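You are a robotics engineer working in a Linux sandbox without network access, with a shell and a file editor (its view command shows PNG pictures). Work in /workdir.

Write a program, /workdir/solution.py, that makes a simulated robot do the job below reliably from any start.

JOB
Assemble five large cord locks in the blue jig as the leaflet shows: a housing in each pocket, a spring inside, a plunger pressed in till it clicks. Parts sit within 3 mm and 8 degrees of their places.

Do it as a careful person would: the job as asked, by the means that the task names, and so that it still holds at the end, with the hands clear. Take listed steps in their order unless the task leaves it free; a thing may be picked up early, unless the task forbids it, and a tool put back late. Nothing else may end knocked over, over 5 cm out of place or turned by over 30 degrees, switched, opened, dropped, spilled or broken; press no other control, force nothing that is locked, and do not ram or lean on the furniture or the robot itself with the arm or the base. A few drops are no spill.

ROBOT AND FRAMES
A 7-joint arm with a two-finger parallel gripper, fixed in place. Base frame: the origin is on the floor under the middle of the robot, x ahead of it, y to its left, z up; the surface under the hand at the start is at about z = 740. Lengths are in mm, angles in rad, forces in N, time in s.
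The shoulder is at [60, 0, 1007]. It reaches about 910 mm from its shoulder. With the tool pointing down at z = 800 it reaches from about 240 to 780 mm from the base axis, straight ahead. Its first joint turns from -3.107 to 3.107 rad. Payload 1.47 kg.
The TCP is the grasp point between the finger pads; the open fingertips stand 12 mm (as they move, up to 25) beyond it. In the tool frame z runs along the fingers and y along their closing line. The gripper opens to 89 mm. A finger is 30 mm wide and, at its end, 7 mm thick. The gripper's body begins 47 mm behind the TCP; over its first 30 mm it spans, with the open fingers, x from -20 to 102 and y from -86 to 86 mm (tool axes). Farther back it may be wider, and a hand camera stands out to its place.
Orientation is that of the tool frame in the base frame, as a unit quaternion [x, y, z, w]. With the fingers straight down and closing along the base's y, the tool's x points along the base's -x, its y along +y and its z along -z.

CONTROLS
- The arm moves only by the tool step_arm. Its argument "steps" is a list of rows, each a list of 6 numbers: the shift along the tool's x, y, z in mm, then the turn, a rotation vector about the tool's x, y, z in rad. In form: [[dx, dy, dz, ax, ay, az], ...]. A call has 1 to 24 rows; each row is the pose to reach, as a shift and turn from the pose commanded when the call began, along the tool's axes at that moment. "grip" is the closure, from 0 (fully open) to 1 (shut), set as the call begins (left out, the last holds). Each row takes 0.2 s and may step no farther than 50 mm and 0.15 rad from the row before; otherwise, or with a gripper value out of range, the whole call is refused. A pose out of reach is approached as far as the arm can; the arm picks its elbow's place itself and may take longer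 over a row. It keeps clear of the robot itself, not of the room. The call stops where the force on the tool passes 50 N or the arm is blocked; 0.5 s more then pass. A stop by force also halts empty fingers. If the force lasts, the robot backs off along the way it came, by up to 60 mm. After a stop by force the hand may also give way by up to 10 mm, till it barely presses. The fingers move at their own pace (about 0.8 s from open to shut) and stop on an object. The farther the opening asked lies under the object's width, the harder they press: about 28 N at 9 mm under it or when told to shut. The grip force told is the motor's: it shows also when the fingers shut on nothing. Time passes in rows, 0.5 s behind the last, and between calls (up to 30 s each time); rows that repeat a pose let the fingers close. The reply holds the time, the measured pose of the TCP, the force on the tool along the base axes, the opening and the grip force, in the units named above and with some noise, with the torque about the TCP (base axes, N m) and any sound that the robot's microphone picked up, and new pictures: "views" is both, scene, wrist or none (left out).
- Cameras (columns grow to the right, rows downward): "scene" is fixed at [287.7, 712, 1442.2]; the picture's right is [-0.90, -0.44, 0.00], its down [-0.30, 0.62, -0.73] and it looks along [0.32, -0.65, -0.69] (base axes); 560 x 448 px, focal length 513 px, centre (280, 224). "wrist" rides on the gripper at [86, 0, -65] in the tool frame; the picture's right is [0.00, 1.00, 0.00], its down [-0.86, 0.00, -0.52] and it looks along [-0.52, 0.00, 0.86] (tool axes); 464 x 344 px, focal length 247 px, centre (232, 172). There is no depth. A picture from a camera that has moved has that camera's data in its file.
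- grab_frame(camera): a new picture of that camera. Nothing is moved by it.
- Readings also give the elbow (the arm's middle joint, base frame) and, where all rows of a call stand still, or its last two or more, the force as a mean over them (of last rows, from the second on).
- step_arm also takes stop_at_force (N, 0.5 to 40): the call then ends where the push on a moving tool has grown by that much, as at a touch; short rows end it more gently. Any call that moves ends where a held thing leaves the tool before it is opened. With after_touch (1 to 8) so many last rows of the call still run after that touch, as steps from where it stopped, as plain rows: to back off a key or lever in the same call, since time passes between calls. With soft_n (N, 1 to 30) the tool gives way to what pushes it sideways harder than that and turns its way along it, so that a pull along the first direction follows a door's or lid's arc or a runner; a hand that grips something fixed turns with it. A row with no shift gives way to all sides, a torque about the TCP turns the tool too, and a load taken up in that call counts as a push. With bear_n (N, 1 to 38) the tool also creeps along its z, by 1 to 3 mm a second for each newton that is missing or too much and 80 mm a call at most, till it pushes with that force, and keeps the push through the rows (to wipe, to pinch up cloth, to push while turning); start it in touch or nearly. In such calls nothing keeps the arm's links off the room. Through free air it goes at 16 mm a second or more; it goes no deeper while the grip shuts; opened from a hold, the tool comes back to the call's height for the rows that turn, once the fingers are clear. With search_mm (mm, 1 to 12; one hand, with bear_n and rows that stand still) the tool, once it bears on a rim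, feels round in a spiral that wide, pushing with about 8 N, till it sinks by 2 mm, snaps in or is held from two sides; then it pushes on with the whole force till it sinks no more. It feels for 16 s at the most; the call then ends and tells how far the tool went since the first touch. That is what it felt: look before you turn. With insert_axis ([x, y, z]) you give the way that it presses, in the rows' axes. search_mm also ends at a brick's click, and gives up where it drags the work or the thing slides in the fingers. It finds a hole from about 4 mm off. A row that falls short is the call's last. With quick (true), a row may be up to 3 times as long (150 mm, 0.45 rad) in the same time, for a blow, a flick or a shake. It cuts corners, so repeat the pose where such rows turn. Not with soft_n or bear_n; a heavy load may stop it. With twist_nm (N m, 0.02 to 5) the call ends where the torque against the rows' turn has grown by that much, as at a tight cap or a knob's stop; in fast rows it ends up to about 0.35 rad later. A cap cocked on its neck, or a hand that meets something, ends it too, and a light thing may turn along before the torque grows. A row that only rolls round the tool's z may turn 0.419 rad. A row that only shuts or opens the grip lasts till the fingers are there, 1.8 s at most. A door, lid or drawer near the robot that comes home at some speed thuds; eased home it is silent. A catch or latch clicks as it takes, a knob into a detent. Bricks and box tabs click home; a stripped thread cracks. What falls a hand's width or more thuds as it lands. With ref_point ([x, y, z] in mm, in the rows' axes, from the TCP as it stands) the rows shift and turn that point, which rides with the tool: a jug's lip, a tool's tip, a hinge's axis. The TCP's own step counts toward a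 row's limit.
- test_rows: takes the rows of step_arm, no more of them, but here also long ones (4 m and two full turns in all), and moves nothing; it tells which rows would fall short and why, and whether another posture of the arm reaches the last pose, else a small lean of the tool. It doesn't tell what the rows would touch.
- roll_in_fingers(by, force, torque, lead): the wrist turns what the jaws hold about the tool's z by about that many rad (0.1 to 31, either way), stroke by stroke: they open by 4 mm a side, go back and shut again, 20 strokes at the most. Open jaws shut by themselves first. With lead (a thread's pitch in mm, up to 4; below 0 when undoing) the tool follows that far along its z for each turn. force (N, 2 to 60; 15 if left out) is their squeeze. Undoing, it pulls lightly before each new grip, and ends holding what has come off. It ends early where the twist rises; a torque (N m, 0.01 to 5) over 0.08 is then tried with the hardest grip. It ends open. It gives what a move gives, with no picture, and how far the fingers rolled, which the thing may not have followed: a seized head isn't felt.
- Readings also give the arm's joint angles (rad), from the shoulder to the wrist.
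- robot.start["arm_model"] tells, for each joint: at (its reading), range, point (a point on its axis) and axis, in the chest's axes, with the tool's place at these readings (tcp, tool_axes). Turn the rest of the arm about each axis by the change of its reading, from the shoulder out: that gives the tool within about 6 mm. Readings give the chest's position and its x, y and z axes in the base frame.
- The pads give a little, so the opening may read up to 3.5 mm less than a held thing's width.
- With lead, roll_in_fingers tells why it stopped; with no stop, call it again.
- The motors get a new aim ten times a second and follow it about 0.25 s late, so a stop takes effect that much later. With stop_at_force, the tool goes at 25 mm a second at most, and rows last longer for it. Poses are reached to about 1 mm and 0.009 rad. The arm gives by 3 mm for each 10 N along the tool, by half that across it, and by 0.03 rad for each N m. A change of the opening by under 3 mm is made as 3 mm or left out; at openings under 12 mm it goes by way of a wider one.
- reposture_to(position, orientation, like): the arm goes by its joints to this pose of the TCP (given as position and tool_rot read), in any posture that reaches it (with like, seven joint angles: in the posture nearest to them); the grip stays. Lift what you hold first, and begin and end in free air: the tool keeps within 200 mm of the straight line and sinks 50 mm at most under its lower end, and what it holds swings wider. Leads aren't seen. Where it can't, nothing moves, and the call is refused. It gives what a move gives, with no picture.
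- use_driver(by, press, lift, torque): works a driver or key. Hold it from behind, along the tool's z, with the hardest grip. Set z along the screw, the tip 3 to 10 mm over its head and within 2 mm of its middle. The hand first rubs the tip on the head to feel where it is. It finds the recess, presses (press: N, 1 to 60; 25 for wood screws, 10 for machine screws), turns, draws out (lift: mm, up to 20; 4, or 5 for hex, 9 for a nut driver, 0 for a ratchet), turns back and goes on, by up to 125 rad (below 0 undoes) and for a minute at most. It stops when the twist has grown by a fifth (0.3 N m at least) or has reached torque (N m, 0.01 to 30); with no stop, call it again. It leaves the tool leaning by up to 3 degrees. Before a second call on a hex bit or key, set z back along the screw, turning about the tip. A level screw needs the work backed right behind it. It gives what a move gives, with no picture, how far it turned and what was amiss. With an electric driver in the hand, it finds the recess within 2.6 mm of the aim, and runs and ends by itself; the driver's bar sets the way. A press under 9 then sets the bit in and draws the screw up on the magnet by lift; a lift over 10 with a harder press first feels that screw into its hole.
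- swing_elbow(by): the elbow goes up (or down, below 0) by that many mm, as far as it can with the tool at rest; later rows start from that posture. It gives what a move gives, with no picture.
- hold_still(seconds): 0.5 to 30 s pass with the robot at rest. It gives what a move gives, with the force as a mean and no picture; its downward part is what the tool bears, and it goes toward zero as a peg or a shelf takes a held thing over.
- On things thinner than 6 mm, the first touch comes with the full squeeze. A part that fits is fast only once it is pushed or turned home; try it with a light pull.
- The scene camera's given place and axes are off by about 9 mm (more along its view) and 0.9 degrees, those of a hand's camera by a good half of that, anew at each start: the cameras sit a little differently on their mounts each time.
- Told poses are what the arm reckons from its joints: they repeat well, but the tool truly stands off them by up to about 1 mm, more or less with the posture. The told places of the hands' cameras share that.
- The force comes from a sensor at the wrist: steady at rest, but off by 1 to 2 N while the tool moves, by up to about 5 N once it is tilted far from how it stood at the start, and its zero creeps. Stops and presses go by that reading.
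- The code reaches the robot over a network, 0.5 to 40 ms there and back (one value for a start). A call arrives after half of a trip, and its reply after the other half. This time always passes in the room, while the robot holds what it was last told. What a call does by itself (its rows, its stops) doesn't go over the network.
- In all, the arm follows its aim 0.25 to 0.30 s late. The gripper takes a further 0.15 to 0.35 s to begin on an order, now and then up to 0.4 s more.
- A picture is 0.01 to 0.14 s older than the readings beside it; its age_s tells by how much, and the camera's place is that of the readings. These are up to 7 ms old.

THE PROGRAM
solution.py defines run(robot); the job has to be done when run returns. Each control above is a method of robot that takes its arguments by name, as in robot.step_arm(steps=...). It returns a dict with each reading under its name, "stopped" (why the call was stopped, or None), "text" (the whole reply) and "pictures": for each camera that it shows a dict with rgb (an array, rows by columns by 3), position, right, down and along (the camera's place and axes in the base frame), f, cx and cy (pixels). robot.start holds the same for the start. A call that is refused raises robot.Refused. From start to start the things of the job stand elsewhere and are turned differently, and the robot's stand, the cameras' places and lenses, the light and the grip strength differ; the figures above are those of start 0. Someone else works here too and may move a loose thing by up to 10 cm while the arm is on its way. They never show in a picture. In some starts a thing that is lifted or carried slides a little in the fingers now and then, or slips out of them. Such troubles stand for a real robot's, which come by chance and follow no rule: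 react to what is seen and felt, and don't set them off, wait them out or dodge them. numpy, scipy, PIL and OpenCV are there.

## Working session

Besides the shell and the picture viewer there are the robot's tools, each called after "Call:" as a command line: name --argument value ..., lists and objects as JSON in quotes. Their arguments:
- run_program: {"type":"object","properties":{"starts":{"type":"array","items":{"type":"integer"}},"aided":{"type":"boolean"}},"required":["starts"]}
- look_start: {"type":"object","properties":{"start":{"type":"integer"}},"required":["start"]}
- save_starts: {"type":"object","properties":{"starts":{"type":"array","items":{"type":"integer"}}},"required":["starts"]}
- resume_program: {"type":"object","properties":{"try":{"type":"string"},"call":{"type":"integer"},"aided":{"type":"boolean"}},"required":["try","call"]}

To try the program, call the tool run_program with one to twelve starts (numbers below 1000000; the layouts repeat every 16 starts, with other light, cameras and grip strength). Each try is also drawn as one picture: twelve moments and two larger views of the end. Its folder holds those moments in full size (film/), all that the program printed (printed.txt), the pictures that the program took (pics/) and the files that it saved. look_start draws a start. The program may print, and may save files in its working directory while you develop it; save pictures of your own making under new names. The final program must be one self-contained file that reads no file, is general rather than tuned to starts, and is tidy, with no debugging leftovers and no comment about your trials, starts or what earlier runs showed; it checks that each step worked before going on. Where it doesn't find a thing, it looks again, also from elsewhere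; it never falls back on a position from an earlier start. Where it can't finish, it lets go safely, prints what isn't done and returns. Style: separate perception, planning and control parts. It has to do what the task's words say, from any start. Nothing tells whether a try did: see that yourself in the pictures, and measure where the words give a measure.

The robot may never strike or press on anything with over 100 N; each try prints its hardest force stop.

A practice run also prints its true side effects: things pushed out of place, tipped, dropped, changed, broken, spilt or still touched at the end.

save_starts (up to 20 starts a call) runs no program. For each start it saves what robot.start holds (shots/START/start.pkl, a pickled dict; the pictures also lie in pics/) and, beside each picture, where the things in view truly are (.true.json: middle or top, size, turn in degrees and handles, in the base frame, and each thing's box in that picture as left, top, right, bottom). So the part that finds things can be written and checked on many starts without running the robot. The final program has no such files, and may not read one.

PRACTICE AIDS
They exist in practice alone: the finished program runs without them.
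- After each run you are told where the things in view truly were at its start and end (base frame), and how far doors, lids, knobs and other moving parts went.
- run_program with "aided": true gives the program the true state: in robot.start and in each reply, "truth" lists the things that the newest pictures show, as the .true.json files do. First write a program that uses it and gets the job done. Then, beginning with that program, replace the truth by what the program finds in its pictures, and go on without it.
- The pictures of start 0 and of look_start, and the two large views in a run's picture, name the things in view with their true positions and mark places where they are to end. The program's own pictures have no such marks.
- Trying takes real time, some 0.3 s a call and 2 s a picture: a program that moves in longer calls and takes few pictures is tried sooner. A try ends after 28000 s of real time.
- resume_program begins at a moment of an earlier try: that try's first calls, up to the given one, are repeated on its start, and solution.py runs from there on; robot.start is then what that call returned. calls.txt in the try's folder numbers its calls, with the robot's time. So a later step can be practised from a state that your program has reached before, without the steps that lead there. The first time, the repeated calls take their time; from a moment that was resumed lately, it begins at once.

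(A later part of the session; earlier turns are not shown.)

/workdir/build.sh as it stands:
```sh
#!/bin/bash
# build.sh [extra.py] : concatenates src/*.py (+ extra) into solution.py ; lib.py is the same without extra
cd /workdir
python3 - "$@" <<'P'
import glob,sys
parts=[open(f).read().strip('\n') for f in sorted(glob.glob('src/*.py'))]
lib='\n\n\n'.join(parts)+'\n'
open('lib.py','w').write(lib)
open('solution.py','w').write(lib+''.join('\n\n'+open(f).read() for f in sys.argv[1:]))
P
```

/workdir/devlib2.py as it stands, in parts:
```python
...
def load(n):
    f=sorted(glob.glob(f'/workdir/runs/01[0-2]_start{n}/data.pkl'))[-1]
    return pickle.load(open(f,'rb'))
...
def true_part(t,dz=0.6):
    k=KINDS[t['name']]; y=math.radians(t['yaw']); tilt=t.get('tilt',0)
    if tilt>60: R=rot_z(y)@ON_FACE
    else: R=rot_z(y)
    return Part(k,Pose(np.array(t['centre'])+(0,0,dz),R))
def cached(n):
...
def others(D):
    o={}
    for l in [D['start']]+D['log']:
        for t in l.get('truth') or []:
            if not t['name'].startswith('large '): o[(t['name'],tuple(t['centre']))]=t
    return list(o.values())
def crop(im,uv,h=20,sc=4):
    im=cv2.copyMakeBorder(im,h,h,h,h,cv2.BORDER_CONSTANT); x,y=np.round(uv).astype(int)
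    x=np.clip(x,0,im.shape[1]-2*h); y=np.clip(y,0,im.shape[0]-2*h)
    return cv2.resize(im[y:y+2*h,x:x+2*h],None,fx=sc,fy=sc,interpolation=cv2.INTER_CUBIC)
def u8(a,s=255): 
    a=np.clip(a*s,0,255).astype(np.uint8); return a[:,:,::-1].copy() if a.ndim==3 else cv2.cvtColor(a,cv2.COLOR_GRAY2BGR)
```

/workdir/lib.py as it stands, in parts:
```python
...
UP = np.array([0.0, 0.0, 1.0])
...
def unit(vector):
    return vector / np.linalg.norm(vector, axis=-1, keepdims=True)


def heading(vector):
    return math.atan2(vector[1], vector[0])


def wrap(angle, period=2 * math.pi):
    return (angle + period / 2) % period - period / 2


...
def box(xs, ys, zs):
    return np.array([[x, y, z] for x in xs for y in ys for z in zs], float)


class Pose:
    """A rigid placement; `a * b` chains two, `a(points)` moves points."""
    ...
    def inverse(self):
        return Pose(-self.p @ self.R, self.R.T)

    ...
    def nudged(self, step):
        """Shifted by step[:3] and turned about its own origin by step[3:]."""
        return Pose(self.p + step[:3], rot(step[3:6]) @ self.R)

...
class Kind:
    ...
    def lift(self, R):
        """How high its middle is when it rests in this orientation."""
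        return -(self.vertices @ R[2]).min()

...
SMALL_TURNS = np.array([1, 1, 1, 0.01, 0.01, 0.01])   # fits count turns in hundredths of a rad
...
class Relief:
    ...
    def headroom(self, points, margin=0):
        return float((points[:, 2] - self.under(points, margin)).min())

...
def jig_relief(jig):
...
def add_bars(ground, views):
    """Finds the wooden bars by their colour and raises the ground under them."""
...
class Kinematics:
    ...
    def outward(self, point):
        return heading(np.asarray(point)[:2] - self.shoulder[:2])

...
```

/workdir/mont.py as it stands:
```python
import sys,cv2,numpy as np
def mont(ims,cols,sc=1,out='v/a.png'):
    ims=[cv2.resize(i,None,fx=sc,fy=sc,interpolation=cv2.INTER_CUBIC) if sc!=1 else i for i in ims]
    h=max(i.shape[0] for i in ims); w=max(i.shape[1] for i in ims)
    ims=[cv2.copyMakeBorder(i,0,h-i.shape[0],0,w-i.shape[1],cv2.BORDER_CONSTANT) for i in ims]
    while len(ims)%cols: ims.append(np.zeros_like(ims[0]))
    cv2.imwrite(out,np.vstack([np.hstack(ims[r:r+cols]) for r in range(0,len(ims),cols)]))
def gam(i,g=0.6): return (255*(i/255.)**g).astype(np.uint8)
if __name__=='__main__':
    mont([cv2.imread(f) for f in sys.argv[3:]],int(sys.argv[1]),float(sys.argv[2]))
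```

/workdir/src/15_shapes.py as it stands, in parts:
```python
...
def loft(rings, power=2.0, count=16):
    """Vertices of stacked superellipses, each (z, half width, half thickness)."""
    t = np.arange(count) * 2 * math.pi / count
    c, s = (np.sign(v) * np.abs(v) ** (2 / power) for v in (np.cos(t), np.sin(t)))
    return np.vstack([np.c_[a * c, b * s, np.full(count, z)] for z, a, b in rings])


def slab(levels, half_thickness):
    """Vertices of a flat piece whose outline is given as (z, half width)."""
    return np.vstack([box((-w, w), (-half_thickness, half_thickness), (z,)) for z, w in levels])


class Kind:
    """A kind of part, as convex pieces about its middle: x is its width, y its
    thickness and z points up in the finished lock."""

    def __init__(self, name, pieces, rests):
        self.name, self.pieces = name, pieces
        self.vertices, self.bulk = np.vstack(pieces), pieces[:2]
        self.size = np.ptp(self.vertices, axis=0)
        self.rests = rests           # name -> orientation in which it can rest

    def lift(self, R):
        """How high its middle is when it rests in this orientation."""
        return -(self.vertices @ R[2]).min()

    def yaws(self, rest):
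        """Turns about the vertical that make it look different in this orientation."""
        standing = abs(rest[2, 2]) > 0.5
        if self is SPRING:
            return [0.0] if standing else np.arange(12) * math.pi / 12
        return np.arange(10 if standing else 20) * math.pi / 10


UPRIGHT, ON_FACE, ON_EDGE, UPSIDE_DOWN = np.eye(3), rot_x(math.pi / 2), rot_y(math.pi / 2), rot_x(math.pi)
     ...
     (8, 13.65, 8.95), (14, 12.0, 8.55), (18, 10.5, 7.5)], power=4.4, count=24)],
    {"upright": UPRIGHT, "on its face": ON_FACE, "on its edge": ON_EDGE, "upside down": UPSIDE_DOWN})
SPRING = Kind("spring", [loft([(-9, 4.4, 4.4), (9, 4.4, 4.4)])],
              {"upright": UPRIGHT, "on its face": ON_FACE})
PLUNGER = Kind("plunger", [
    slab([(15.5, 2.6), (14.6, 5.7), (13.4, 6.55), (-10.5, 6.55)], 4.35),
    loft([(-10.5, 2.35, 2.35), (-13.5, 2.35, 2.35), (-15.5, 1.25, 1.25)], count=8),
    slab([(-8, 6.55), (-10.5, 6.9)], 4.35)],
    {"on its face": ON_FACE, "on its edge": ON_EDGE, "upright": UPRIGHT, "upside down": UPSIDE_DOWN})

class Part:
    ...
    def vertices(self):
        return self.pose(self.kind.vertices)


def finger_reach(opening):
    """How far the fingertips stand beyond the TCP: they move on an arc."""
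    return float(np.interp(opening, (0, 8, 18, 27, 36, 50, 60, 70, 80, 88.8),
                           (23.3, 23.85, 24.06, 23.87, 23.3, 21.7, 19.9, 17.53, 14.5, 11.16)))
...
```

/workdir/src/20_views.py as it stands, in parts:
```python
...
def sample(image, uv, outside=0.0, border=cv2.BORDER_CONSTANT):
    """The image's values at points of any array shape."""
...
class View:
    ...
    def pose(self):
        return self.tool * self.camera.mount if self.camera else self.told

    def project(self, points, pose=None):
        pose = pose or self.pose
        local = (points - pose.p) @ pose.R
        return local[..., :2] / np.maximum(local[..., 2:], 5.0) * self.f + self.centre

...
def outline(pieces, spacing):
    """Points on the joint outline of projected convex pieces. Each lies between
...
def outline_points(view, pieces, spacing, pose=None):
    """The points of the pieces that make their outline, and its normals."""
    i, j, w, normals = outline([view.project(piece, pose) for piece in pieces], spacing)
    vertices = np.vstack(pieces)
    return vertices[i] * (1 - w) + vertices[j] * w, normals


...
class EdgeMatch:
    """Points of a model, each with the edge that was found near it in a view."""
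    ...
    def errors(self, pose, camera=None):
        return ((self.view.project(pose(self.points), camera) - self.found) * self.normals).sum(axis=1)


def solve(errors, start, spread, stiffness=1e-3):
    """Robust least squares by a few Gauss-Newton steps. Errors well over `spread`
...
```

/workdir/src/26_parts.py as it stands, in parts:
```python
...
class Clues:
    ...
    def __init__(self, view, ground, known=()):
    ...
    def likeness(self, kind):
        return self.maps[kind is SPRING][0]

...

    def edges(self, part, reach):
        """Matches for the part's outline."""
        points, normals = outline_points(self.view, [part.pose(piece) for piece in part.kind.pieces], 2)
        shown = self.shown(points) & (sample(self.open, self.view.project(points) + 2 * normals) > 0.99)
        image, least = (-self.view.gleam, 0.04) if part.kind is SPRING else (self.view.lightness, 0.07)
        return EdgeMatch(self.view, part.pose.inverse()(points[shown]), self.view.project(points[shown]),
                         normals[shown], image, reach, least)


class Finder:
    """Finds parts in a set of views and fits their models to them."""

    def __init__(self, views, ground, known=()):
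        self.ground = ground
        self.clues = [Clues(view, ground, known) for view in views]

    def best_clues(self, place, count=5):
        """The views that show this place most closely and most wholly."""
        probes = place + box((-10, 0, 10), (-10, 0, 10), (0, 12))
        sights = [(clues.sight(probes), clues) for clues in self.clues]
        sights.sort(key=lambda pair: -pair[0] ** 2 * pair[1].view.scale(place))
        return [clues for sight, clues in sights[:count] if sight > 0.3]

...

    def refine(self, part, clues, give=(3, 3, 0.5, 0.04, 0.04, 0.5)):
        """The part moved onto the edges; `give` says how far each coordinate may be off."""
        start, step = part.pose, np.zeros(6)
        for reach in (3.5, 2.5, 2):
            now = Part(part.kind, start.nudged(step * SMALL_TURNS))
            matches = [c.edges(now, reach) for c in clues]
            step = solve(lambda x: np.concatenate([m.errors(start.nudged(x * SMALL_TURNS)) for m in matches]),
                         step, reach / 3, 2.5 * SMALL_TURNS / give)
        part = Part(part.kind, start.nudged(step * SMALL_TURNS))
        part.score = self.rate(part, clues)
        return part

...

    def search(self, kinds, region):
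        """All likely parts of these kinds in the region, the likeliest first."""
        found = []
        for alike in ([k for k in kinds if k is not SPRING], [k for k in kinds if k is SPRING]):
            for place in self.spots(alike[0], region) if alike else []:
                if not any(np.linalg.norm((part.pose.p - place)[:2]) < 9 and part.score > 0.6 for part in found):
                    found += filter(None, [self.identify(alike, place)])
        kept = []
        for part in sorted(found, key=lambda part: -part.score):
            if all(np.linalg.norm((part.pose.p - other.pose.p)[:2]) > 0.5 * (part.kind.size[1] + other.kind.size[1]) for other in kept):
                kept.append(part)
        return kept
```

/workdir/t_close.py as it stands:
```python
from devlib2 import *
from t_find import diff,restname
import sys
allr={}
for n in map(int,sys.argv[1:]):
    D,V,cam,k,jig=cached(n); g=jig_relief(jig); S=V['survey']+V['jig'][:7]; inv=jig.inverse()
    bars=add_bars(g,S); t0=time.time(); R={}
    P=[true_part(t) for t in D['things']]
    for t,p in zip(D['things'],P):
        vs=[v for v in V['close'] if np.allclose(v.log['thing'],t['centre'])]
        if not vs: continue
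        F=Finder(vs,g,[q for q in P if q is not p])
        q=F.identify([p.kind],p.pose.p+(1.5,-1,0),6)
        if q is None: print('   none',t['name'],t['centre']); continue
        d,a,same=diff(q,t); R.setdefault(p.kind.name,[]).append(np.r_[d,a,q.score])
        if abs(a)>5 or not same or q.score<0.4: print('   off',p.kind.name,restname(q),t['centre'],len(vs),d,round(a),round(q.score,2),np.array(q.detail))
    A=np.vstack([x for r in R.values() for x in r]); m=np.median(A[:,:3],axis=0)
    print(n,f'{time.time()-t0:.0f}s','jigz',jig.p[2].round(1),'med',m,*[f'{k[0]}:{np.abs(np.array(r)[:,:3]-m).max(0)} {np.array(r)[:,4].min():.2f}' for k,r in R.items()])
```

View /workdir/v/a.png

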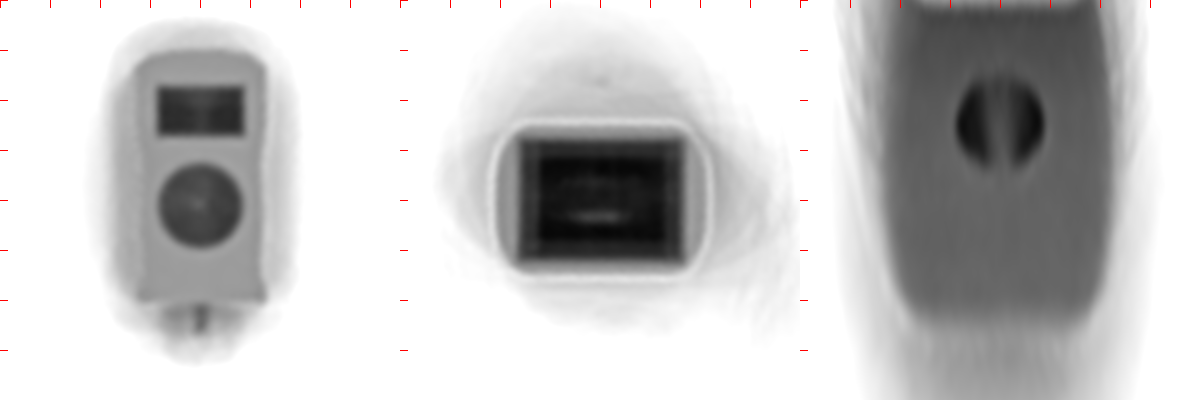

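```bash
cd /workdir && export OMP_NUM_THREADS=1 OPENBLAS_NUM_THREADS=1 && python3 - <<'E'
s=open('src/15_shapes.py').read()
s=s.replace('''class Kind:
''','''def face_openings(half_thickness, *outlines):
    """The same openings, each a list of (x, z), on both faces of a part."""
    return [(np.insert(np.array(points, float), 1, side * half_thickness, axis=1), np.array([0, side, 0]))
            for points in outlines for side in (-1, 1)]


def circle(z, radius):
    return [(radius * math.cos(a), z + radius * math.sin(a)) for a in np.arange(12) * math.pi / 6]


class Kind:
''')
s=s.replace('''    def __init__(self, name, pieces, rests):
        self.name, self.pieces = name, pieces
''','''    def __init__(self, name, pieces, rests, openings=()):
        self.name, self.pieces = name, pieces
        self.openings = openings     # the rim and the outward normal of each
''')
s=s.replace('''    {"upright": UPRIGHT, "on its face": ON_FACE, "on its edge": ON_EDGE, "upside down": UPSIDE_DOWN})
SPRING''','''    {"upright": UPRIGHT, "on its face": ON_FACE, "on its edge": ON_EDGE, "upside down": UPSIDE_DOWN},
    [(box((-8.3, 8.3), (-6.2, 6.2), (18,)), UP)] + face_openings(8.9, circle(7.5, 4.45)))
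SPRING''')
s=s.replace('''    slab([(15.5, 2.6), (14.6, 5.7), (13.4, 6.55), (-10.5, 6.55)], 4.35),
    loft([(-10.5, 2.35, 2.35), (-13.5, 2.35, 2.35), (-15.5, 1.25, 1.25)], count=8),
    slab([(-8, 6.55), (-10.5, 6.9)], 4.35)],
    {"on its face": ON_FACE, "on its edge": ON_EDGE, "upright": UPRIGHT, "upside down": UPSIDE_DOWN})''','''    slab([(15.4, 2.6), (14.5, 5.7), (13.3, 6.55), (-10.4, 6.55)], 4.35),
    loft([(-10.4, 2.35, 2.35), (-13.5, 2.35, 2.35), (-15.4, 1.25, 1.25)], count=8),
    slab([(-8, 6.55), (-10.4, 6.9)], 4.35)],
    {"on its face": ON_FACE, "on its edge": ON_EDGE, "upright": UPRIGHT, "upside down": UPSIDE_DOWN},
    face_openings(4.35, circle(-0.55, 4.35), [(x, z) for x in (-4.35, 4.35) for z in (6.5, 11.4)]))''')
s=s.replace('''        return self.pose(self.kind.vertices)
''','''        return self.pose(self.kind.vertices)

    def end_for_end(self):
        """The part the other way round, with its body in the same place."""
        return Part(self.kind, self.pose * Pose([0, 0, 5 if self.kind is PLUNGER else 0], UPSIDE_DOWN))
''')
open('src/15_shapes.py','w').write(s)

s=open('src/26_parts.py').read()
a=s.index('    def edges(self, part, reach):'); b=s.index('class Finder:')
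s=s[:a]+'''    def edges(self, part, reach):
        """Matches for the part's outline."""
        points, normals = outline_points(self.view, [part.pose(piece) for piece in part.kind.pieces], 2)
        shown = self.shown(points) & (sample(self.open, self.view.project(points) + 2 * normals) > 0.99)
        image, least = (-self.view.gleam, 0.03) if part.kind is SPRING else (self.view.lightness, 0.06)
        return EdgeMatch(self.view, part.pose.inverse()(points[shown]), self.view.project(points[shown]),
                         normals[shown], image, reach, least)

    def rims(self, part, reach):
        """Matches for the rims of the part's openings that face the camera."""
        eye, matches = part.pose.inverse()(self.view.pose.p), []
        for rim, normal in part.kind.openings:
            if unit(eye - rim[0]) @ normal > 0.45:
                points, normals = outline_points(self.view, [part.pose(rim)], 2)
                shown = self.shown(points)
                matches.append(EdgeMatch(self.view, part.pose.inverse()(points[shown]), self.view.project(points[shown]),
                                         normals[shown], self.view.value, reach, 0.03))
        return matches


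'''+s[b:]
a=s.index('    def refine('); b=s.index('    def search(')
s=s[:a]+'''    def refine(self, part, clues, give=(3, 3, 0.5, 0.04, 0.04, 0.5), reaches=(3.5, 2.5, 2)):
        """The part moved onto the edges; `give` says how far each coordinate may be off."""
        start, step = part.pose, np.zeros(6)
        for reach in reaches:
            now = Part(part.kind, start.nudged(step * SMALL_TURNS))
            matches = [match for c in clues for match in [c.edges(now, reach)] + c.rims(now, min(reach, 2.5))]
            step = solve(lambda x: np.concatenate([m.errors(start.nudged(x * SMALL_TURNS)) for m in matches]),
                         step, reach / 3, 2.5 * SMALL_TURNS / give)
        part = Part(part.kind, start.nudged(step * SMALL_TURNS))
        part.score = self.rate(part, clues)
        return part

    @staticmethod
    def rate(part, clues):
        """Near 1 if the silhouette is filled, stands free and has edges and openings where it should."""
        sums = np.zeros((4, 2))
        for c in clues:
            for row, match in [(0, c.edges(part, 2))] + [(1, match) for match in c.rims(part, 2)]:
                sums[row] += (np.abs(match.errors(part.pose)) < 1.1).sum(), match.asked
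            points, normals = outline_points(c.view, [part.pose(piece) for piece in part.kind.pieces], 2)
            shown, uv = c.shown(points), c.view.project(points)
            inner = part.pose.p + (points - part.pose.p) * np.resize([0.3, 0.55, 0.8], (len(points), 1))
            for row, probes, use in ((2, c.view.project(inner), shown), (3, uv + 4 * normals, True)):
                trust = sample(c.trust(part.kind), probes) * use
                sums[row] += sample(c.likeness(part.kind), probes) @ trust, trust.sum()
        edged, opened, filled, spilt = (sums[:, 0] + (0, 3, 0, 0)) / (sums[:, 1] + 5)
        part.detail = edged, opened, filled, spilt
        return float(edged * (filled - 0.5 * spilt) + 0.4 * (opened - 0.6))

    def best_fit(self, guesses, clues, **options):
        """The best of these guesses after refining, each tried both ways round."""
        fits = [self.refine(guess, clues, **options) for guess in guesses]
        best = max(fits, key=lambda part: part.score, default=None)
        if best is not None and best.kind is not SPRING:
            best = max(best, self.refine(best.end_for_end(), clues, **options), key=lambda part: part.score)
        return best

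    def identify(self, kinds, place, radius=12):
        """The part of one of these kinds that best explains the views near the place, or None."""
        clues = self.best_clues(place)
        guesses = self.guesses(kinds, place, clues[:4], radius) if clues else []
        return self.best_fit([guess for guess in guesses[:4] if guess.score > max(0, 0.7 * guesses[0].score)], clues)

'''+s[b:]
open('src/26_parts.py','w').write(s)
s=open('t_close.py').read()
s=s.replace("q=F.identify([p.kind],p.pose.p+(1.5,-1,0),6)","q=F.best_fit([Part(p.kind,p.pose.nudged(np.array([1.5,-1,0,0,0,0.05]))).end_for_end()],F.clues,reaches=(5,3,2))").replace("q.score<0.4","q.score<(0.4 if q.kind is SPRING else 0.6)")
open('t_close.py','w').write(s)
E
./build.sh; (python3 t_close.py 0 1 2 3 4 5 6 7 > v/o1.txt 2>&1 &  python3 t_close.py 8 9 10 11 12 13 14 15 > v/o2.txt 2>&1; wait); cat v/o1.txt v/o2.txt
```

```text
0 5s jigz 740.6 med [-0.21  0.13 -0.08] h:[0.65 0.49 0.22] 0.81 s:[0.14 0.35 0.05] 0.53 p:[0.71 0.48 0.74] 0.91
1 4s jigz 741.1 med [ 0.33 -1.28  0.04] h:[0.91 0.46 0.5 ] 0.74 s:[0.11 0.67 0.05] 0.57 p:[0.5  0.58 0.6 ] 0.78
2 4s jigz 740.9 med [-0.31 -0.44 -0.08] h:[0.28 0.42 0.31] 0.63 s:[0.47 0.18 0.08] 0.68 p:[0.75 0.44 0.69] 0.75
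   off housing upright [689.0, 85.0, 758.0] 2 [-0.43  0.32 -0.13] 0 0.54 [0.65 0.93 0.94 0.61]
3 4s jigz 740.6 med [-0.38  0.21 -0.11] h:[0.2  0.24 0.3 ] 0.54 s:[0.16 0.15 0.12] 0.46 p:[1.06 0.74 0.46] 0.92
   off spring on its face [775.0, 278.0, 744.0] 2 [ 0.04 -0.17  0.1 ] 0 0.36 [0.48 0.6  0.76 0.01]
   off housing upright [676.0, 142.0, 758.0] 2 [-0.07  0.46 -0.  ] 0 0.58 [0.62 0.96 0.93 0.45]
4 4s jigz 740.7 med [-0.22  0.39 -0.05] h:[0.34 0.43 0.11] 0.58 s:[0.26 0.56 0.16] 0.36 p:[0.87 0.73 0.48] 0.93
5 4s jigz 740.6 med [-0.53 -0.13 -0.06] h:[0.52 0.45 0.37] 0.80 s:[0.45 0.24 0.05] 0.64 p:[0.68 0.48 0.6 ] 0.74
   off plunger on its face [757.0, 64.0, 745.0] 2 [-0.36 -0.73 -0.29] 0 0.57 [0.58 0.98 0.93 0.42]
   off spring on its face [702.0, 118.0, 744.0] 2 [-0.1  -1.17  0.1 ] -1 0.23 [0.38 0.6  0.6  0.01]
6 4s jigz 740.8 med [-0.23 -0.17 -0.03] h:[0.69 0.6  0.39] 0.81 s:[0.27 1.01 0.12] 0.23 p:[0.21 0.56 0.54] 0.57
   off housing upside down [682.0, -101.0, 758.0] 1 [0.26 0.54 0.02] 1 0.68 [0.82 0.6  0.93 0.19]
7 4s jigz 740.3 med [ 0.06  0.95 -0.07] h:[0.42 0.41 0.26] 0.68 s:[0.63 0.37 0.06] 0.48 p:[0.5  0.45 0.95] 0.95
   off housing upright [679.0, 186.0, 758.0] 2 [-0.95  0.21 -0.8 ] 0 0.42 [0.48 0.84 0.93 0.49]
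   off housing upside down [618.0, 360.0, 758.0] 2 [-1.02  0.04  0.1 ] 1 0.73 [0.86 0.6  0.95 0.21]
   off housing upside down [577.0, 189.0, 758.0] 2 [-1.42  0.46  0.35] 1 0.77 [0.9  0.6  0.96 0.21]
   off spring upright [760.0, 236.0, 749.0] 2 [-0.99  0.77 -0.11] 0 0.39 [0.45 0.6  0.87 0.  ]
   off spring upright [800.0, 380.0, 749.0] 2 [-1.    0.12 -0.03] 0 0.38 [0.46 0.6  0.82 0.  ]
8 4s jigz 739.4 med [-0.99  0.52 -0.11] h:[0.66 0.48 0.7 ] 0.42 s:[0.22 0.4  0.07] 0.38 p:[0.89 1.23 0.9 ] 0.67
9 4s jigz 740.6 med [-0.22 -0.41 -0.02] h:[0.36 0.45 0.3 ] 0.83 s:[0.59 0.48 0.03] 0.64 p:[0.67 0.43 0.68] 0.61
   off housing upside down [275.0, -318.0, 758.0] 2 [0.17 1.01 0.53] 0 0.79 [0.9  0.6  0.97 0.19]
   off housing upside down [193.0, -479.0, 758.0] 2 [0.46 0.52 0.46] 1 0.76 [0.89 0.6  0.95 0.19]
   off housing upright [530.0, -426.0, 758.0] 2 [ 0.79  1.36 -0.13] -1 0.58 [0.62 0.9  0.94 0.41]
10 4s jigz 740.2 med [ 0.43  0.5  -0.07] h:[0.36 0.86 0.61] 0.58 s:[0.51 0.62 0.03] 0.48 p:[0.51 0.58 0.75] 0.90
   off housing upright [729.0, -17.0, 758.0] 2 [ 0.15 -0.   -0.12] 0 0.49 [0.53 0.98 0.96 0.62]
11 4s jigz 740.3 med [ 0.    0.06 -0.06] h:[0.36 0.17 0.24] 0.49 s:[0.18 0.23 0.05] 0.66 p:[0.62 0.55 0.99] 0.92
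   off plunger on its face [670.0, 184.0, 745.0] 2 [ 1.5 -1.   0. ] 3 -0.23 [0.   0.04 0.   0.  ]
12 3s jigz 740.8 med [ 0.11  0.24 -0.02] h:[0.56 0.52 0.18] 0.61 s:[0.36 0.4  0.04] 0.60 p:[1.39 1.24 0.51] -0.23
13 4s jigz 740.9 med [-0.03 -0.15  0.01] h:[0.25 0.38 0.32] 0.74 s:[0.45 0.43 0.01] 0.51 p:[0.61 0.62 0.6 ] 0.93
   off plunger on its face [766.0, -152.0, 745.0] 2 [ 0.47  0.23 -0.17] 0 0.51 [0.53 0.98 0.89 0.43]
   off plunger upright [590.0, -169.0, 761.0] 2 [-0.   -0.2   0.07] 5 0.55 [0.63 0.6  0.9  0.04]
14 4s jigz 740.9 med [-0.    0.02 -0.03] h:[0.55 0.55 0.61] 0.79 s:[0.16 0.19 0.04] 0.59 p:[0.54 0.4  0.46] 0.51
15 3s jigz 740.7 med [-0.23 -0.45 -0.06] h:[0.31 0.52 0.34] 0.73 s:[0.23 0.32 0.04] 0.62 p:[0.5  0.54 0.58] 0.92
```

```bash
cd /workdir && export OMP_NUM_THREADS=1 OPENBLAS_NUM_THREADS=1 && python3 - <<'E'
s=open('src/26_parts.py').read()
a=s.index('    def rims(self, part, reach):'); b=s.index('class Finder:')
s=s[:a]+'''    def openings(self, part):
        """For each opening that faces the camera: its middle, and points and normals of its rim."""
        eye = part.pose.inverse()(self.view.pose.p)
        for rim, normal in part.kind.openings:
            if unit(eye - rim[0]) @ normal > 0.45:
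                points, normals = outline_points(self.view, [part.pose(rim)], 2)
                shown = self.shown(points)
                yield part.pose(rim.mean(axis=0)), points[shown], normals[shown]

    def rims(self, part, reach):
        """Matches for the rims of the part's openings."""
        return [EdgeMatch(self.view, part.pose.inverse()(points), self.view.project(points), normals,
                          self.view.value, reach, 0.03) for _, points, normals in self.openings(part)]

    def tally(self, part):
        """Hits and tries of four tests: edges on the outline, openings darker than
        their rims, the kind's look within the outline, and that look beyond it."""
        view, sums = self.view, np.zeros((4, 2))
        match = self.edges(part, 2)
        sums[0] = (np.abs(match.errors(part.pose)) < 1.2).sum(), match.asked
        for middle, points, _ in self.openings(part):
            inner, outer = (sample(view.value, view.project(middle + k * (points - middle))) for k in (0.6, 1.2))
            sums[1] += (inner < 0.85 * outer).sum(), len(points)
        points, normals = outline_points(view, [part.pose(piece) for piece in part.kind.pieces], 2)
        inner = part.pose.p + (points - part.pose.p) * np.resize([0.3, 0.55, 0.8], (len(points), 1))
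        for row, uv, use in ((2, view.project(inner), self.shown(points)), (3, view.project(points) + 4 * normals, 1)):
            trust = sample(self.trust(part.kind), uv) * use
            sums[row] = sample(self.likeness(part.kind), uv) @ trust, trust.sum()
        return sums


'''+s[b:]
a=s.index('        sums = np.zeros((4, 2))\n        for c in clues:'); b=s.index('        edged, opened, filled')
s=s[:a]+'''        sums = sum(c.tally(part) for c in clues)
'''+s[b:]
open('src/26_parts.py','w').write(s)
E
./build.sh; (python3 t_close.py 0 1 2 3 4 5 6 7 > v/o1.txt 2>&1 &  python3 t_close.py 8 9 10 11 12 13 14 15 > v/o2.txt 2>&1; wait); cat v/o1.txt v/o2.txt | grep -v ' med '
(python3 t_find.py 0 1 2 3 4 5 6 7 > v/o1.txt 2>&1 &  python3 t_find.py 8 9 10 11 12 13 14 15 > v/o2.txt 2>&1; wait); cat v/o1.txt v/o2.txt
```

```text
   off housing upright [689.0, 85.0, 758.0] 2 [-0.43  0.32 -0.13] 0 0.58 [0.66 0.98 0.94 0.61]
   off spring on its face [775.0, 278.0, 744.0] 2 [ 0.04 -0.17  0.1 ] 0 0.38 [0.51 0.6  0.76 0.01]
   off housing upright [676.0, 142.0, 758.0] 2 [-0.07  0.46 -0.  ] 0 0.59 [0.63 0.98 0.93 0.45]
   off plunger on its face [757.0, 64.0, 745.0] 2 [-0.36 -0.73 -0.29] 0 0.57 [0.58 0.98 0.93 0.42]
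   off spring on its face [702.0, 118.0, 744.0] 2 [-0.1  -1.17  0.1 ] -1 0.25 [0.42 0.6  0.6  0.01]
   off housing upright [679.0, 186.0, 758.0] 2 [-0.95  0.21 -0.8 ] 0 0.5 [0.51 0.98 0.93 0.49]
   off housing upright [729.0, -17.0, 758.0] 2 [ 0.15 -0.   -0.12] 0 0.5 [0.54 0.98 0.96 0.62]
   off plunger on its face [670.0, 184.0, 745.0] 2 [ 1.5 -1.   0. ] 3 -0.23 [0.   0.04 0.   0.  ]
   off plunger on its face [766.0, -152.0, 745.0] 2 [ 0.47  0.23 -0.17] 0 0.51 [0.53 0.98 0.89 0.43]
   off plunger upright [590.0, -169.0, 761.0] 2 [-0.   -0.2   0.07] 5 0.56 [0.64 0.6  0.9  0.04]
0 43s {'h': (1.0, 1.05), 's': (0.33, 0.55), 'p': (0.94, 1.04)}  [] false: h/ight[296,50,18] 0.45 h/ight[354,50,18] 0.44 p/ight[-326,164,15] 0.39 s/face[304,217,4] 0.23
   off plunger on its face [695.0, 184.0, 745.0] [ 0.1  -1.88 -0.17] -1 0.99 [0.98 0.77 0.99 0.08]
   off spring upright [706.0, 309.0, 749.0] [-0.01 -1.91  0.54] 0 0.62 [0.71 0.6  0.86 0.  ]
   off spring upright [667.0, 255.0, 749.0] [-0.03 -1.83  0.47] 0 0.57 [0.78 0.6  0.73 0.  ]
   off spring upright [722.0, 365.0, 749.0] [ 0.06 -1.88  0.42] 0 0.56 [0.66 0.6  0.86 0.  ]
   off spring upright [784.0, 318.0, 749.0] [-0.04 -1.9   0.45] 0 0.5 [0.59 0.6  0.84 0.  ]
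1 45s {'h': (0.94, 1.05), 's': (0.5, 0.73), 'p': (0.8, 1.03)}  [] false: h/down[359,49,18] 0.41 h/ight[296,50,18] 0.30 s/face[122,210,4] 0.18 p/face[-330,167,4] 0.17
2 46s {'h': (0.84, 1.05), 's': (0.36, 0.79), 'p': (0.83, 1.04)}  [] false: h/ight[354,50,18] 0.38 p/edge[-327,162,7] 0.34 h/down[299,50,18] 0.31 p/edge[-57,29,7] 0.20
3 47s {'h': (0.81, 1.03), 's': (0.3, 0.75), 'p': (0.99, 1.05)}  [] false: h/ight[354,50,18] 0.54 h/ight[296,50,18] 0.47 p/edge[-326,165,7] 0.36 s/ight[302,213,9] 0.34
4 42s {'h': (0.86, 1.04), 's': (0.41, 0.76), 'p': (1.0, 1.08)}  [] false: h/down[355,50,18] 0.41 h/ight[295,50,18] 0.37 p/edge[-327,165,7] 0.29 s/ight[327,-31,9] 0.18
5 43s {'h': (0.99, 1.02), 's': (0.64, 0.8), 'p': (0.89, 1.08)}  [] false: h/ight[353,50,18] 0.52 h/ight[296,50,18] 0.43 p/edge[-327,163,7] 0.33 s/face[-288,215,4] 0.28
   off spring upright [574.0, -104.0, 749.0] [0.33 1.02 0.17] 0 0.29 [0.45 0.6  0.63 0.  ]
   off spring on its face [702.0, 118.0, 744.0] [-0.43 -1.5   0.56] -1 0.26 [0.47 0.6  0.55 0.  ]
6 40s {'h': (0.92, 1.01), 's': (0.26, 0.65), 'p': (0.93, 1.03)}  [] false: h/ight[355,51,18] 0.46 h/ight[296,51,18] 0.40 p/edge[-327,159,7] 0.30 s/face[303,215,4] 0.24
   off spring upright [765.0, -13.0, 749.0] [ 0.39  1.81 -0.35] 0 0.34 [0.47 0.6  0.72 0.  ]
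7 44s {'h': (0.93, 0.99), 's': (0.34, 0.7), 'p': (1.0, 1.05)}  [] false: h/ight[354,50,18] 0.55 h/ight[296,50,18] 0.45 p/edge[-328,163,7] 0.25 s/face[-130,-1,6] 0.09
   off plunger on its face [538.0, 293.0, 745.0] [-1.75  0.33 -2.04] 0 1.03 [0.97 0.88 0.98 0.08]
   off plunger on its face [693.0, 60.0, 745.0] [-1.77  0.66 -1.99] 0 1.01 [0.98 0.74 0.98 0.02]
   off plunger on its face [742.0, -18.0, 745.0] [-1.21  1.18 -1.9 ] 0 0.97 [0.93 0.77 0.97 0.01]
   off plunger on its face [795.0, -44.0, 745.0] [-1.51  1.38 -1.96] 0 0.89 [0.93 0.58 0.97 0.03]
   off spring upright [800.0, 380.0, 749.0] [-1.32 -0.42 -1.21] 0 0.28 [0.43 0.6  0.65 0.  ]
8 42s {'h': (0.85, 0.99), 's': (0.28, 0.41), 'p': (0.89, 1.06)}  [] false: h/ight[354,50,18] 0.37 p/edge[-327,162,7] 0.34 p/face[299,51,4] 0.25 s/face[-132,1,6] 0.24
   off plunger upside down [643.0, -330.0, 762.0] [-0.83 -1.29  4.64] -1 0.54 [0.61 0.6  0.92 0.08]
9 40s {'h': (0.99, 1.04), 's': (0.52, 0.81), 'p': (0.54, 1.06)}  [] false: h/ight[354,50,18] 0.51 h/ight[296,50,18] 0.47 p/edge[-326,166,7] 0.37 s/ight[303,214,9] 0.36
   off spring upright [636.0, -440.0, 749.0] [ 0.68  1.84 -0.41] 0 0.39 [0.54 0.6  0.72 0.  ]
10 43s {'h': (0.78, 0.97), 's': (0.34, 0.53), 'p': (0.97, 1.06)}  [] false: h/ight[296,50,18] 0.48 p/edge[-328,172,7] 0.37 h/ight[356,50,18] 0.30 s/face[-134,1,4] 0.23
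11 48s {'h': (0.86, 1.04), 's': (0.67, 0.86), 'p': (1.01, 1.06)}  [] false: h/ight[354,50,18] 0.51 h/ight[296,50,18] 0.46 p/edge[-327,163,7] 0.30 s/face[-282,215,4] 0.27
12 43s {'h': (0.9, 1.06), 's': (0.37, 0.61), 'p': (0.98, 1.07)}  [] false: p/face[299,50,4] 0.35 s/face[306,217,4] 0.31 p/edge[-326,165,7] 0.30 h/down[357,53,18] 0.27
13 43s {'h': (0.95, 1.01), 's': (0.45, 0.75), 'p': (0.98, 1.03)}  [] false: h/ight[354,51,18] 0.49 h/ight[296,50,18] 0.43 p/edge[-328,162,7] 0.34 s/face[308,213,4] 0.27
14 37s {'h': (0.87, 1.03), 's': (0.39, 0.63), 'p': (0.77, 0.99)}  [] false: h/ight[296,50,18] 0.50 p/edge[-328,166,7] 0.32 p/edge[-268,96,7] 0.21 s/ight[322,-32,9] 0.12
15 42s {'h': (0.93, 1.02), 's': (0.45, 0.82), 'p': (0.93, 1.08)}  [] false: h/ight[296,49,18] 0.47 h/ight[354,49,18] 0.41 p/edge[-326,163,7] 0.35 s/face[-287,215,4] 0.33
```

```bash
cd /workdir
python3 - <<'E'
from devlib2 import *
from mont import mont,gam
ims=[]
for r in ('006','007'):
    L=pickle.load(open(f'runs/{r}_start0/log.pkl','rb'))
    L=L if isinstance(L,list) else L['log']
    for l in L:
        if l.get('pic') is not None:
            im=gam(l['pic']['rgb'][:,:,::-1],0.7)[60:300,112:352].copy(); cv2.putText(im,l['tag'],(2,12),0,0.45,(0,0,255)); ims.append(im)
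print(len(ims)); mont(ims[:30],6)
E
```

```text
34
```

View /workdir/v/a.png

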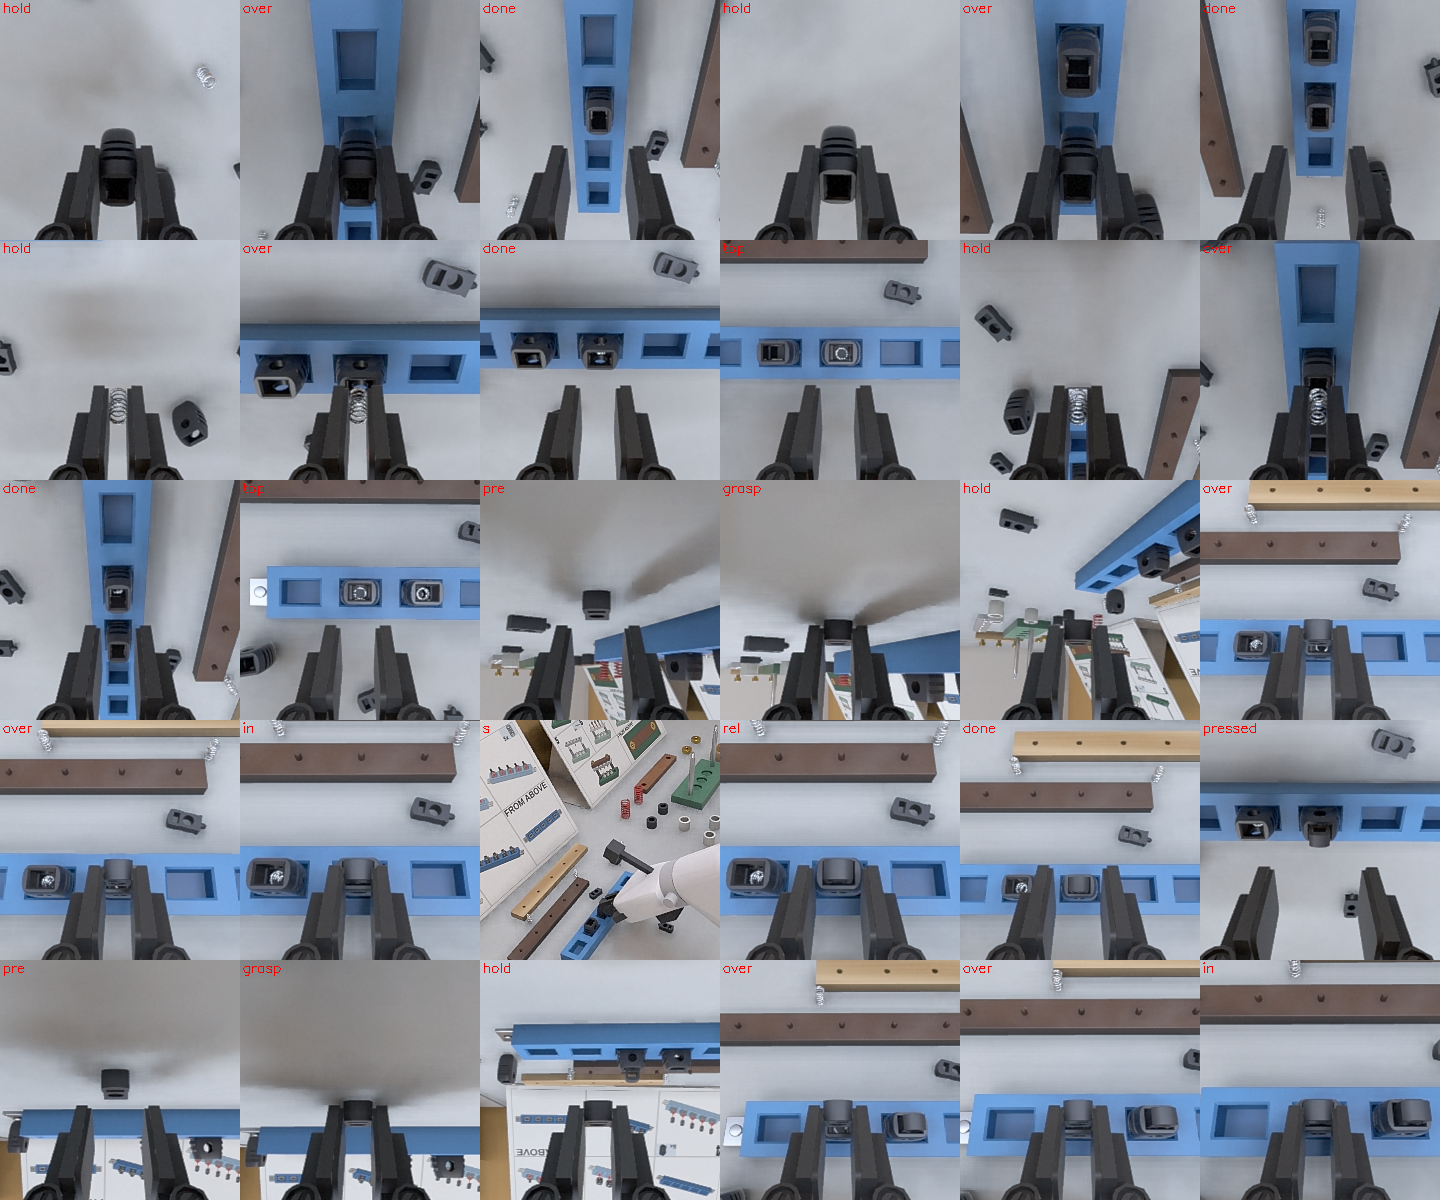

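```bash
cd /workdir && export OMP_NUM_THREADS=1 OPENBLAS_NUM_THREADS=1 && cat > t_odd.py <<'E'
from devlib2 import *
from mont import mont,gam
ims=[]
for n in range(16):
    D,V,cam,k,jig=cached(n); inv=jig.inverse(); g=jig_relief(jig); bars=add_bars(g,V['survey']+V['jig'][:7])
    O=[o for o in others(D) if 225<max(o['size'])<234]
    print(n,'jig r',round(np.linalg.norm((jig.p-k.shoulder)[:2])),'off',round(math.degrees(wrap(heading(jig.R[:,1])-k.outward(jig.p)))),[ (b.p-min(O,key=lambda o:np.linalg.norm(o['centre']-b.p))['centre'])[:2].round(1).tolist() for b in bars],[inv(b.p)[:2].round().tolist() for b in bars])
    for t in D['things']:
        p=true_part(t); q=inv(p.pose.p)
        odd=(t['name'][6]=='p')!=(t.get('tilt',0)>60) or 2<t.get('tilt',0)<85 or abs(q[2]-p.kind.lift(p.pose.R))>1.6 or g.headroom(p.vertices,4)<-3
        if odd:
            print('    ',t['name'],q.round(1),'yaw',round(t['yaw']-math.degrees(heading(jig.R[:,0]))),'tilt',t.get('tilt'),t['size'])
            vs=[v for v in V['close'] if np.allclose(v.log['thing'],t['centre'])]
            for v in vs[:1]: 
                im=crop(u8(v.colour**0.7,200),v.project(p.pose.p),50,2); cv2.putText(im,str(n),(2,12),0,0.5,(0,0,255)); ims.append(im)
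mont(ims,7)
E
python3 t_odd.py
```

```text
0 jig r 607 off -17 [[-0.8, 1.3], [-0.2, 0.0]] [[-46.0, 89.0], [45.0, 150.0]]
1 jig r 624 off -22 [[0.2, -1.2], [-0.2, -1.8]] [[-56.0, 104.0], [45.0, 150.0]]
     large spring [-136.7   81.4    8.5] yaw -45 tilt 0 [9.0, 9.0, 18.0]
     large spring [-26.6  26.6   8.5] yaw 71 tilt 0 [9.0, 9.0, 18.0]
2 jig r 559 off -19 [[-0.9, 0.4], [-0.6, -0.5]] [[-46.0, 89.0], [45.0, 150.0]]
     large housing [ -0.5 -37.9  17.7] yaw 58 tilt 0 [29.0, 18.0, 36.0]
     large housing [36.4 36.2 17.7] yaw 255 tilt 0 [29.0, 18.0, 36.0]
3 jig r 585 off -8 [[1.1, 0.0], [-0.5, 0.4]] [[-45.0, 91.0], [45.0, 150.0]]
     large housing [-82.9 -33.8  18. ] yaw 43 tilt 0 [29.0, 18.0, 36.0]
4 jig r 624 off -22 [[0.4, 0.2], [-0.1, -0.1]] [[-45.0, 91.0], [15.0, 162.0]]
     large spring [-47.6 135.1   3.9] yaw 195 tilt 90 [9.0, 9.0, 18.0]
     large housing [88.3 36.1 17.9] yaw 52 tilt 0 [29.0, 18.0, 36.0]
5 jig r 594 off -13 [[0.4, 0.6], [-0.8, -0.3]] [[-46.0, 91.0], [45.0, 150.0]]
6 jig r 536 off -9 [[-1.3, 0.6], [-0.5, -0.1]] [[-50.0, 59.0], [30.0, 140.0]]
     large plunger [ 15.6 167.    4.8] yaw 116 tilt 90 [14.0, 9.0, 31.0]
     large spring [-38.4 112.    3.8] yaw 163 tilt 90 [9.0, 9.0, 18.0]
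7 jig r 546 off -14 [[0.2, 2.4], [0.0, 1.0]] [[-46.0, 90.0], [45.0, 150.0]]
8 jig r 606 off -17 [[-3.6, 1.9], [-1.5, 0.2]] [[-47.0, 87.0], [45.0, 150.0]]
     large plunger [-112.7 -100.9    6.2] yaw -66 tilt 90 [14.0, 9.0, 31.0]
     large plunger [120.3  54.    6.2] yaw 43 tilt 90 [14.0, 9.0, 31.0]
     large plunger [198.3 103.    6.2] yaw -89 tilt 90 [14.0, 9.0, 31.0]
     large plunger [ 200.3 -211.     6.2] yaw 12 tilt 90 [14.0, 9.0, 31.0]
     large plunger [224.3 156.    6.2] yaw 21 tilt 90 [14.0, 9.0, 31.0]
9 jig r 653 off -8 [[0.4, -1.8], [-0.4, 0.1]] [[46.0, 99.0], [45.0, 150.0]]
     large spring [150.8 100.6  21. ] yaw 129 tilt 0 [9.0, 9.0, 18.0]
     large plunger [-91.7  -2.   22. ] yaw 39 tilt 8 [14.0, 9.0, 31.0]
10 jig r 601 off 6 [[-0.1, 2.1], [-0.0, 0.3]] [[-46.0, 88.0], [45.0, 150.0]]
     large housing [-92.8  36.2  18.4] yaw 63 tilt 0 [29.0, 18.0, 36.0]
11 jig r 635 off -7 [[1.1, -0.2], [-0.1, 0.5]] [[-44.0, 91.0], [45.0, 150.0]]
     large spring [-91.8   4.1  15.3] yaw 205 tilt 0 [9.0, 9.0, 18.0]
12 jig r 580 off 2 [[0.7, -0.0], [-0.2, 0.3]] [[-45.0, 91.0], [45.0, 150.0]]
13 jig r 536 off -9 [[-0.4, 0.3], [-0.6, -0.3]] [[-46.0, 90.0], [44.0, 150.0]]
     large housing [-152.5   12.6   17.7] yaw 35 tilt 3 [29.0, 18.0, 36.0]
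14 jig r 557 off 18 [[0.4, 1.0], [-0.1, 0.1]] [[-110.0, 63.0], [45.0, 150.0]]
     large housing [-152.     7.7   17.7] yaw 121 tilt 3 [29.0, 18.0, 36.0]
     large spring [-147.1   69.7   20.7] yaw 196 tilt 0 [9.0, 9.0, 18.0]
     large plunger [-18.2 175.8   4.7] yaw 240 tilt 90 [14.0, 9.0, 31.0]
     large plunger [-1.  -0.2 20.7] yaw 202 tilt 0 [14.0, 9.0, 31.0]
15 jig r 635 off -7 [[0.5, -0.8], [-0.6, -0.6]] [[-45.0, 91.0], [45.0, 149.0]]
```

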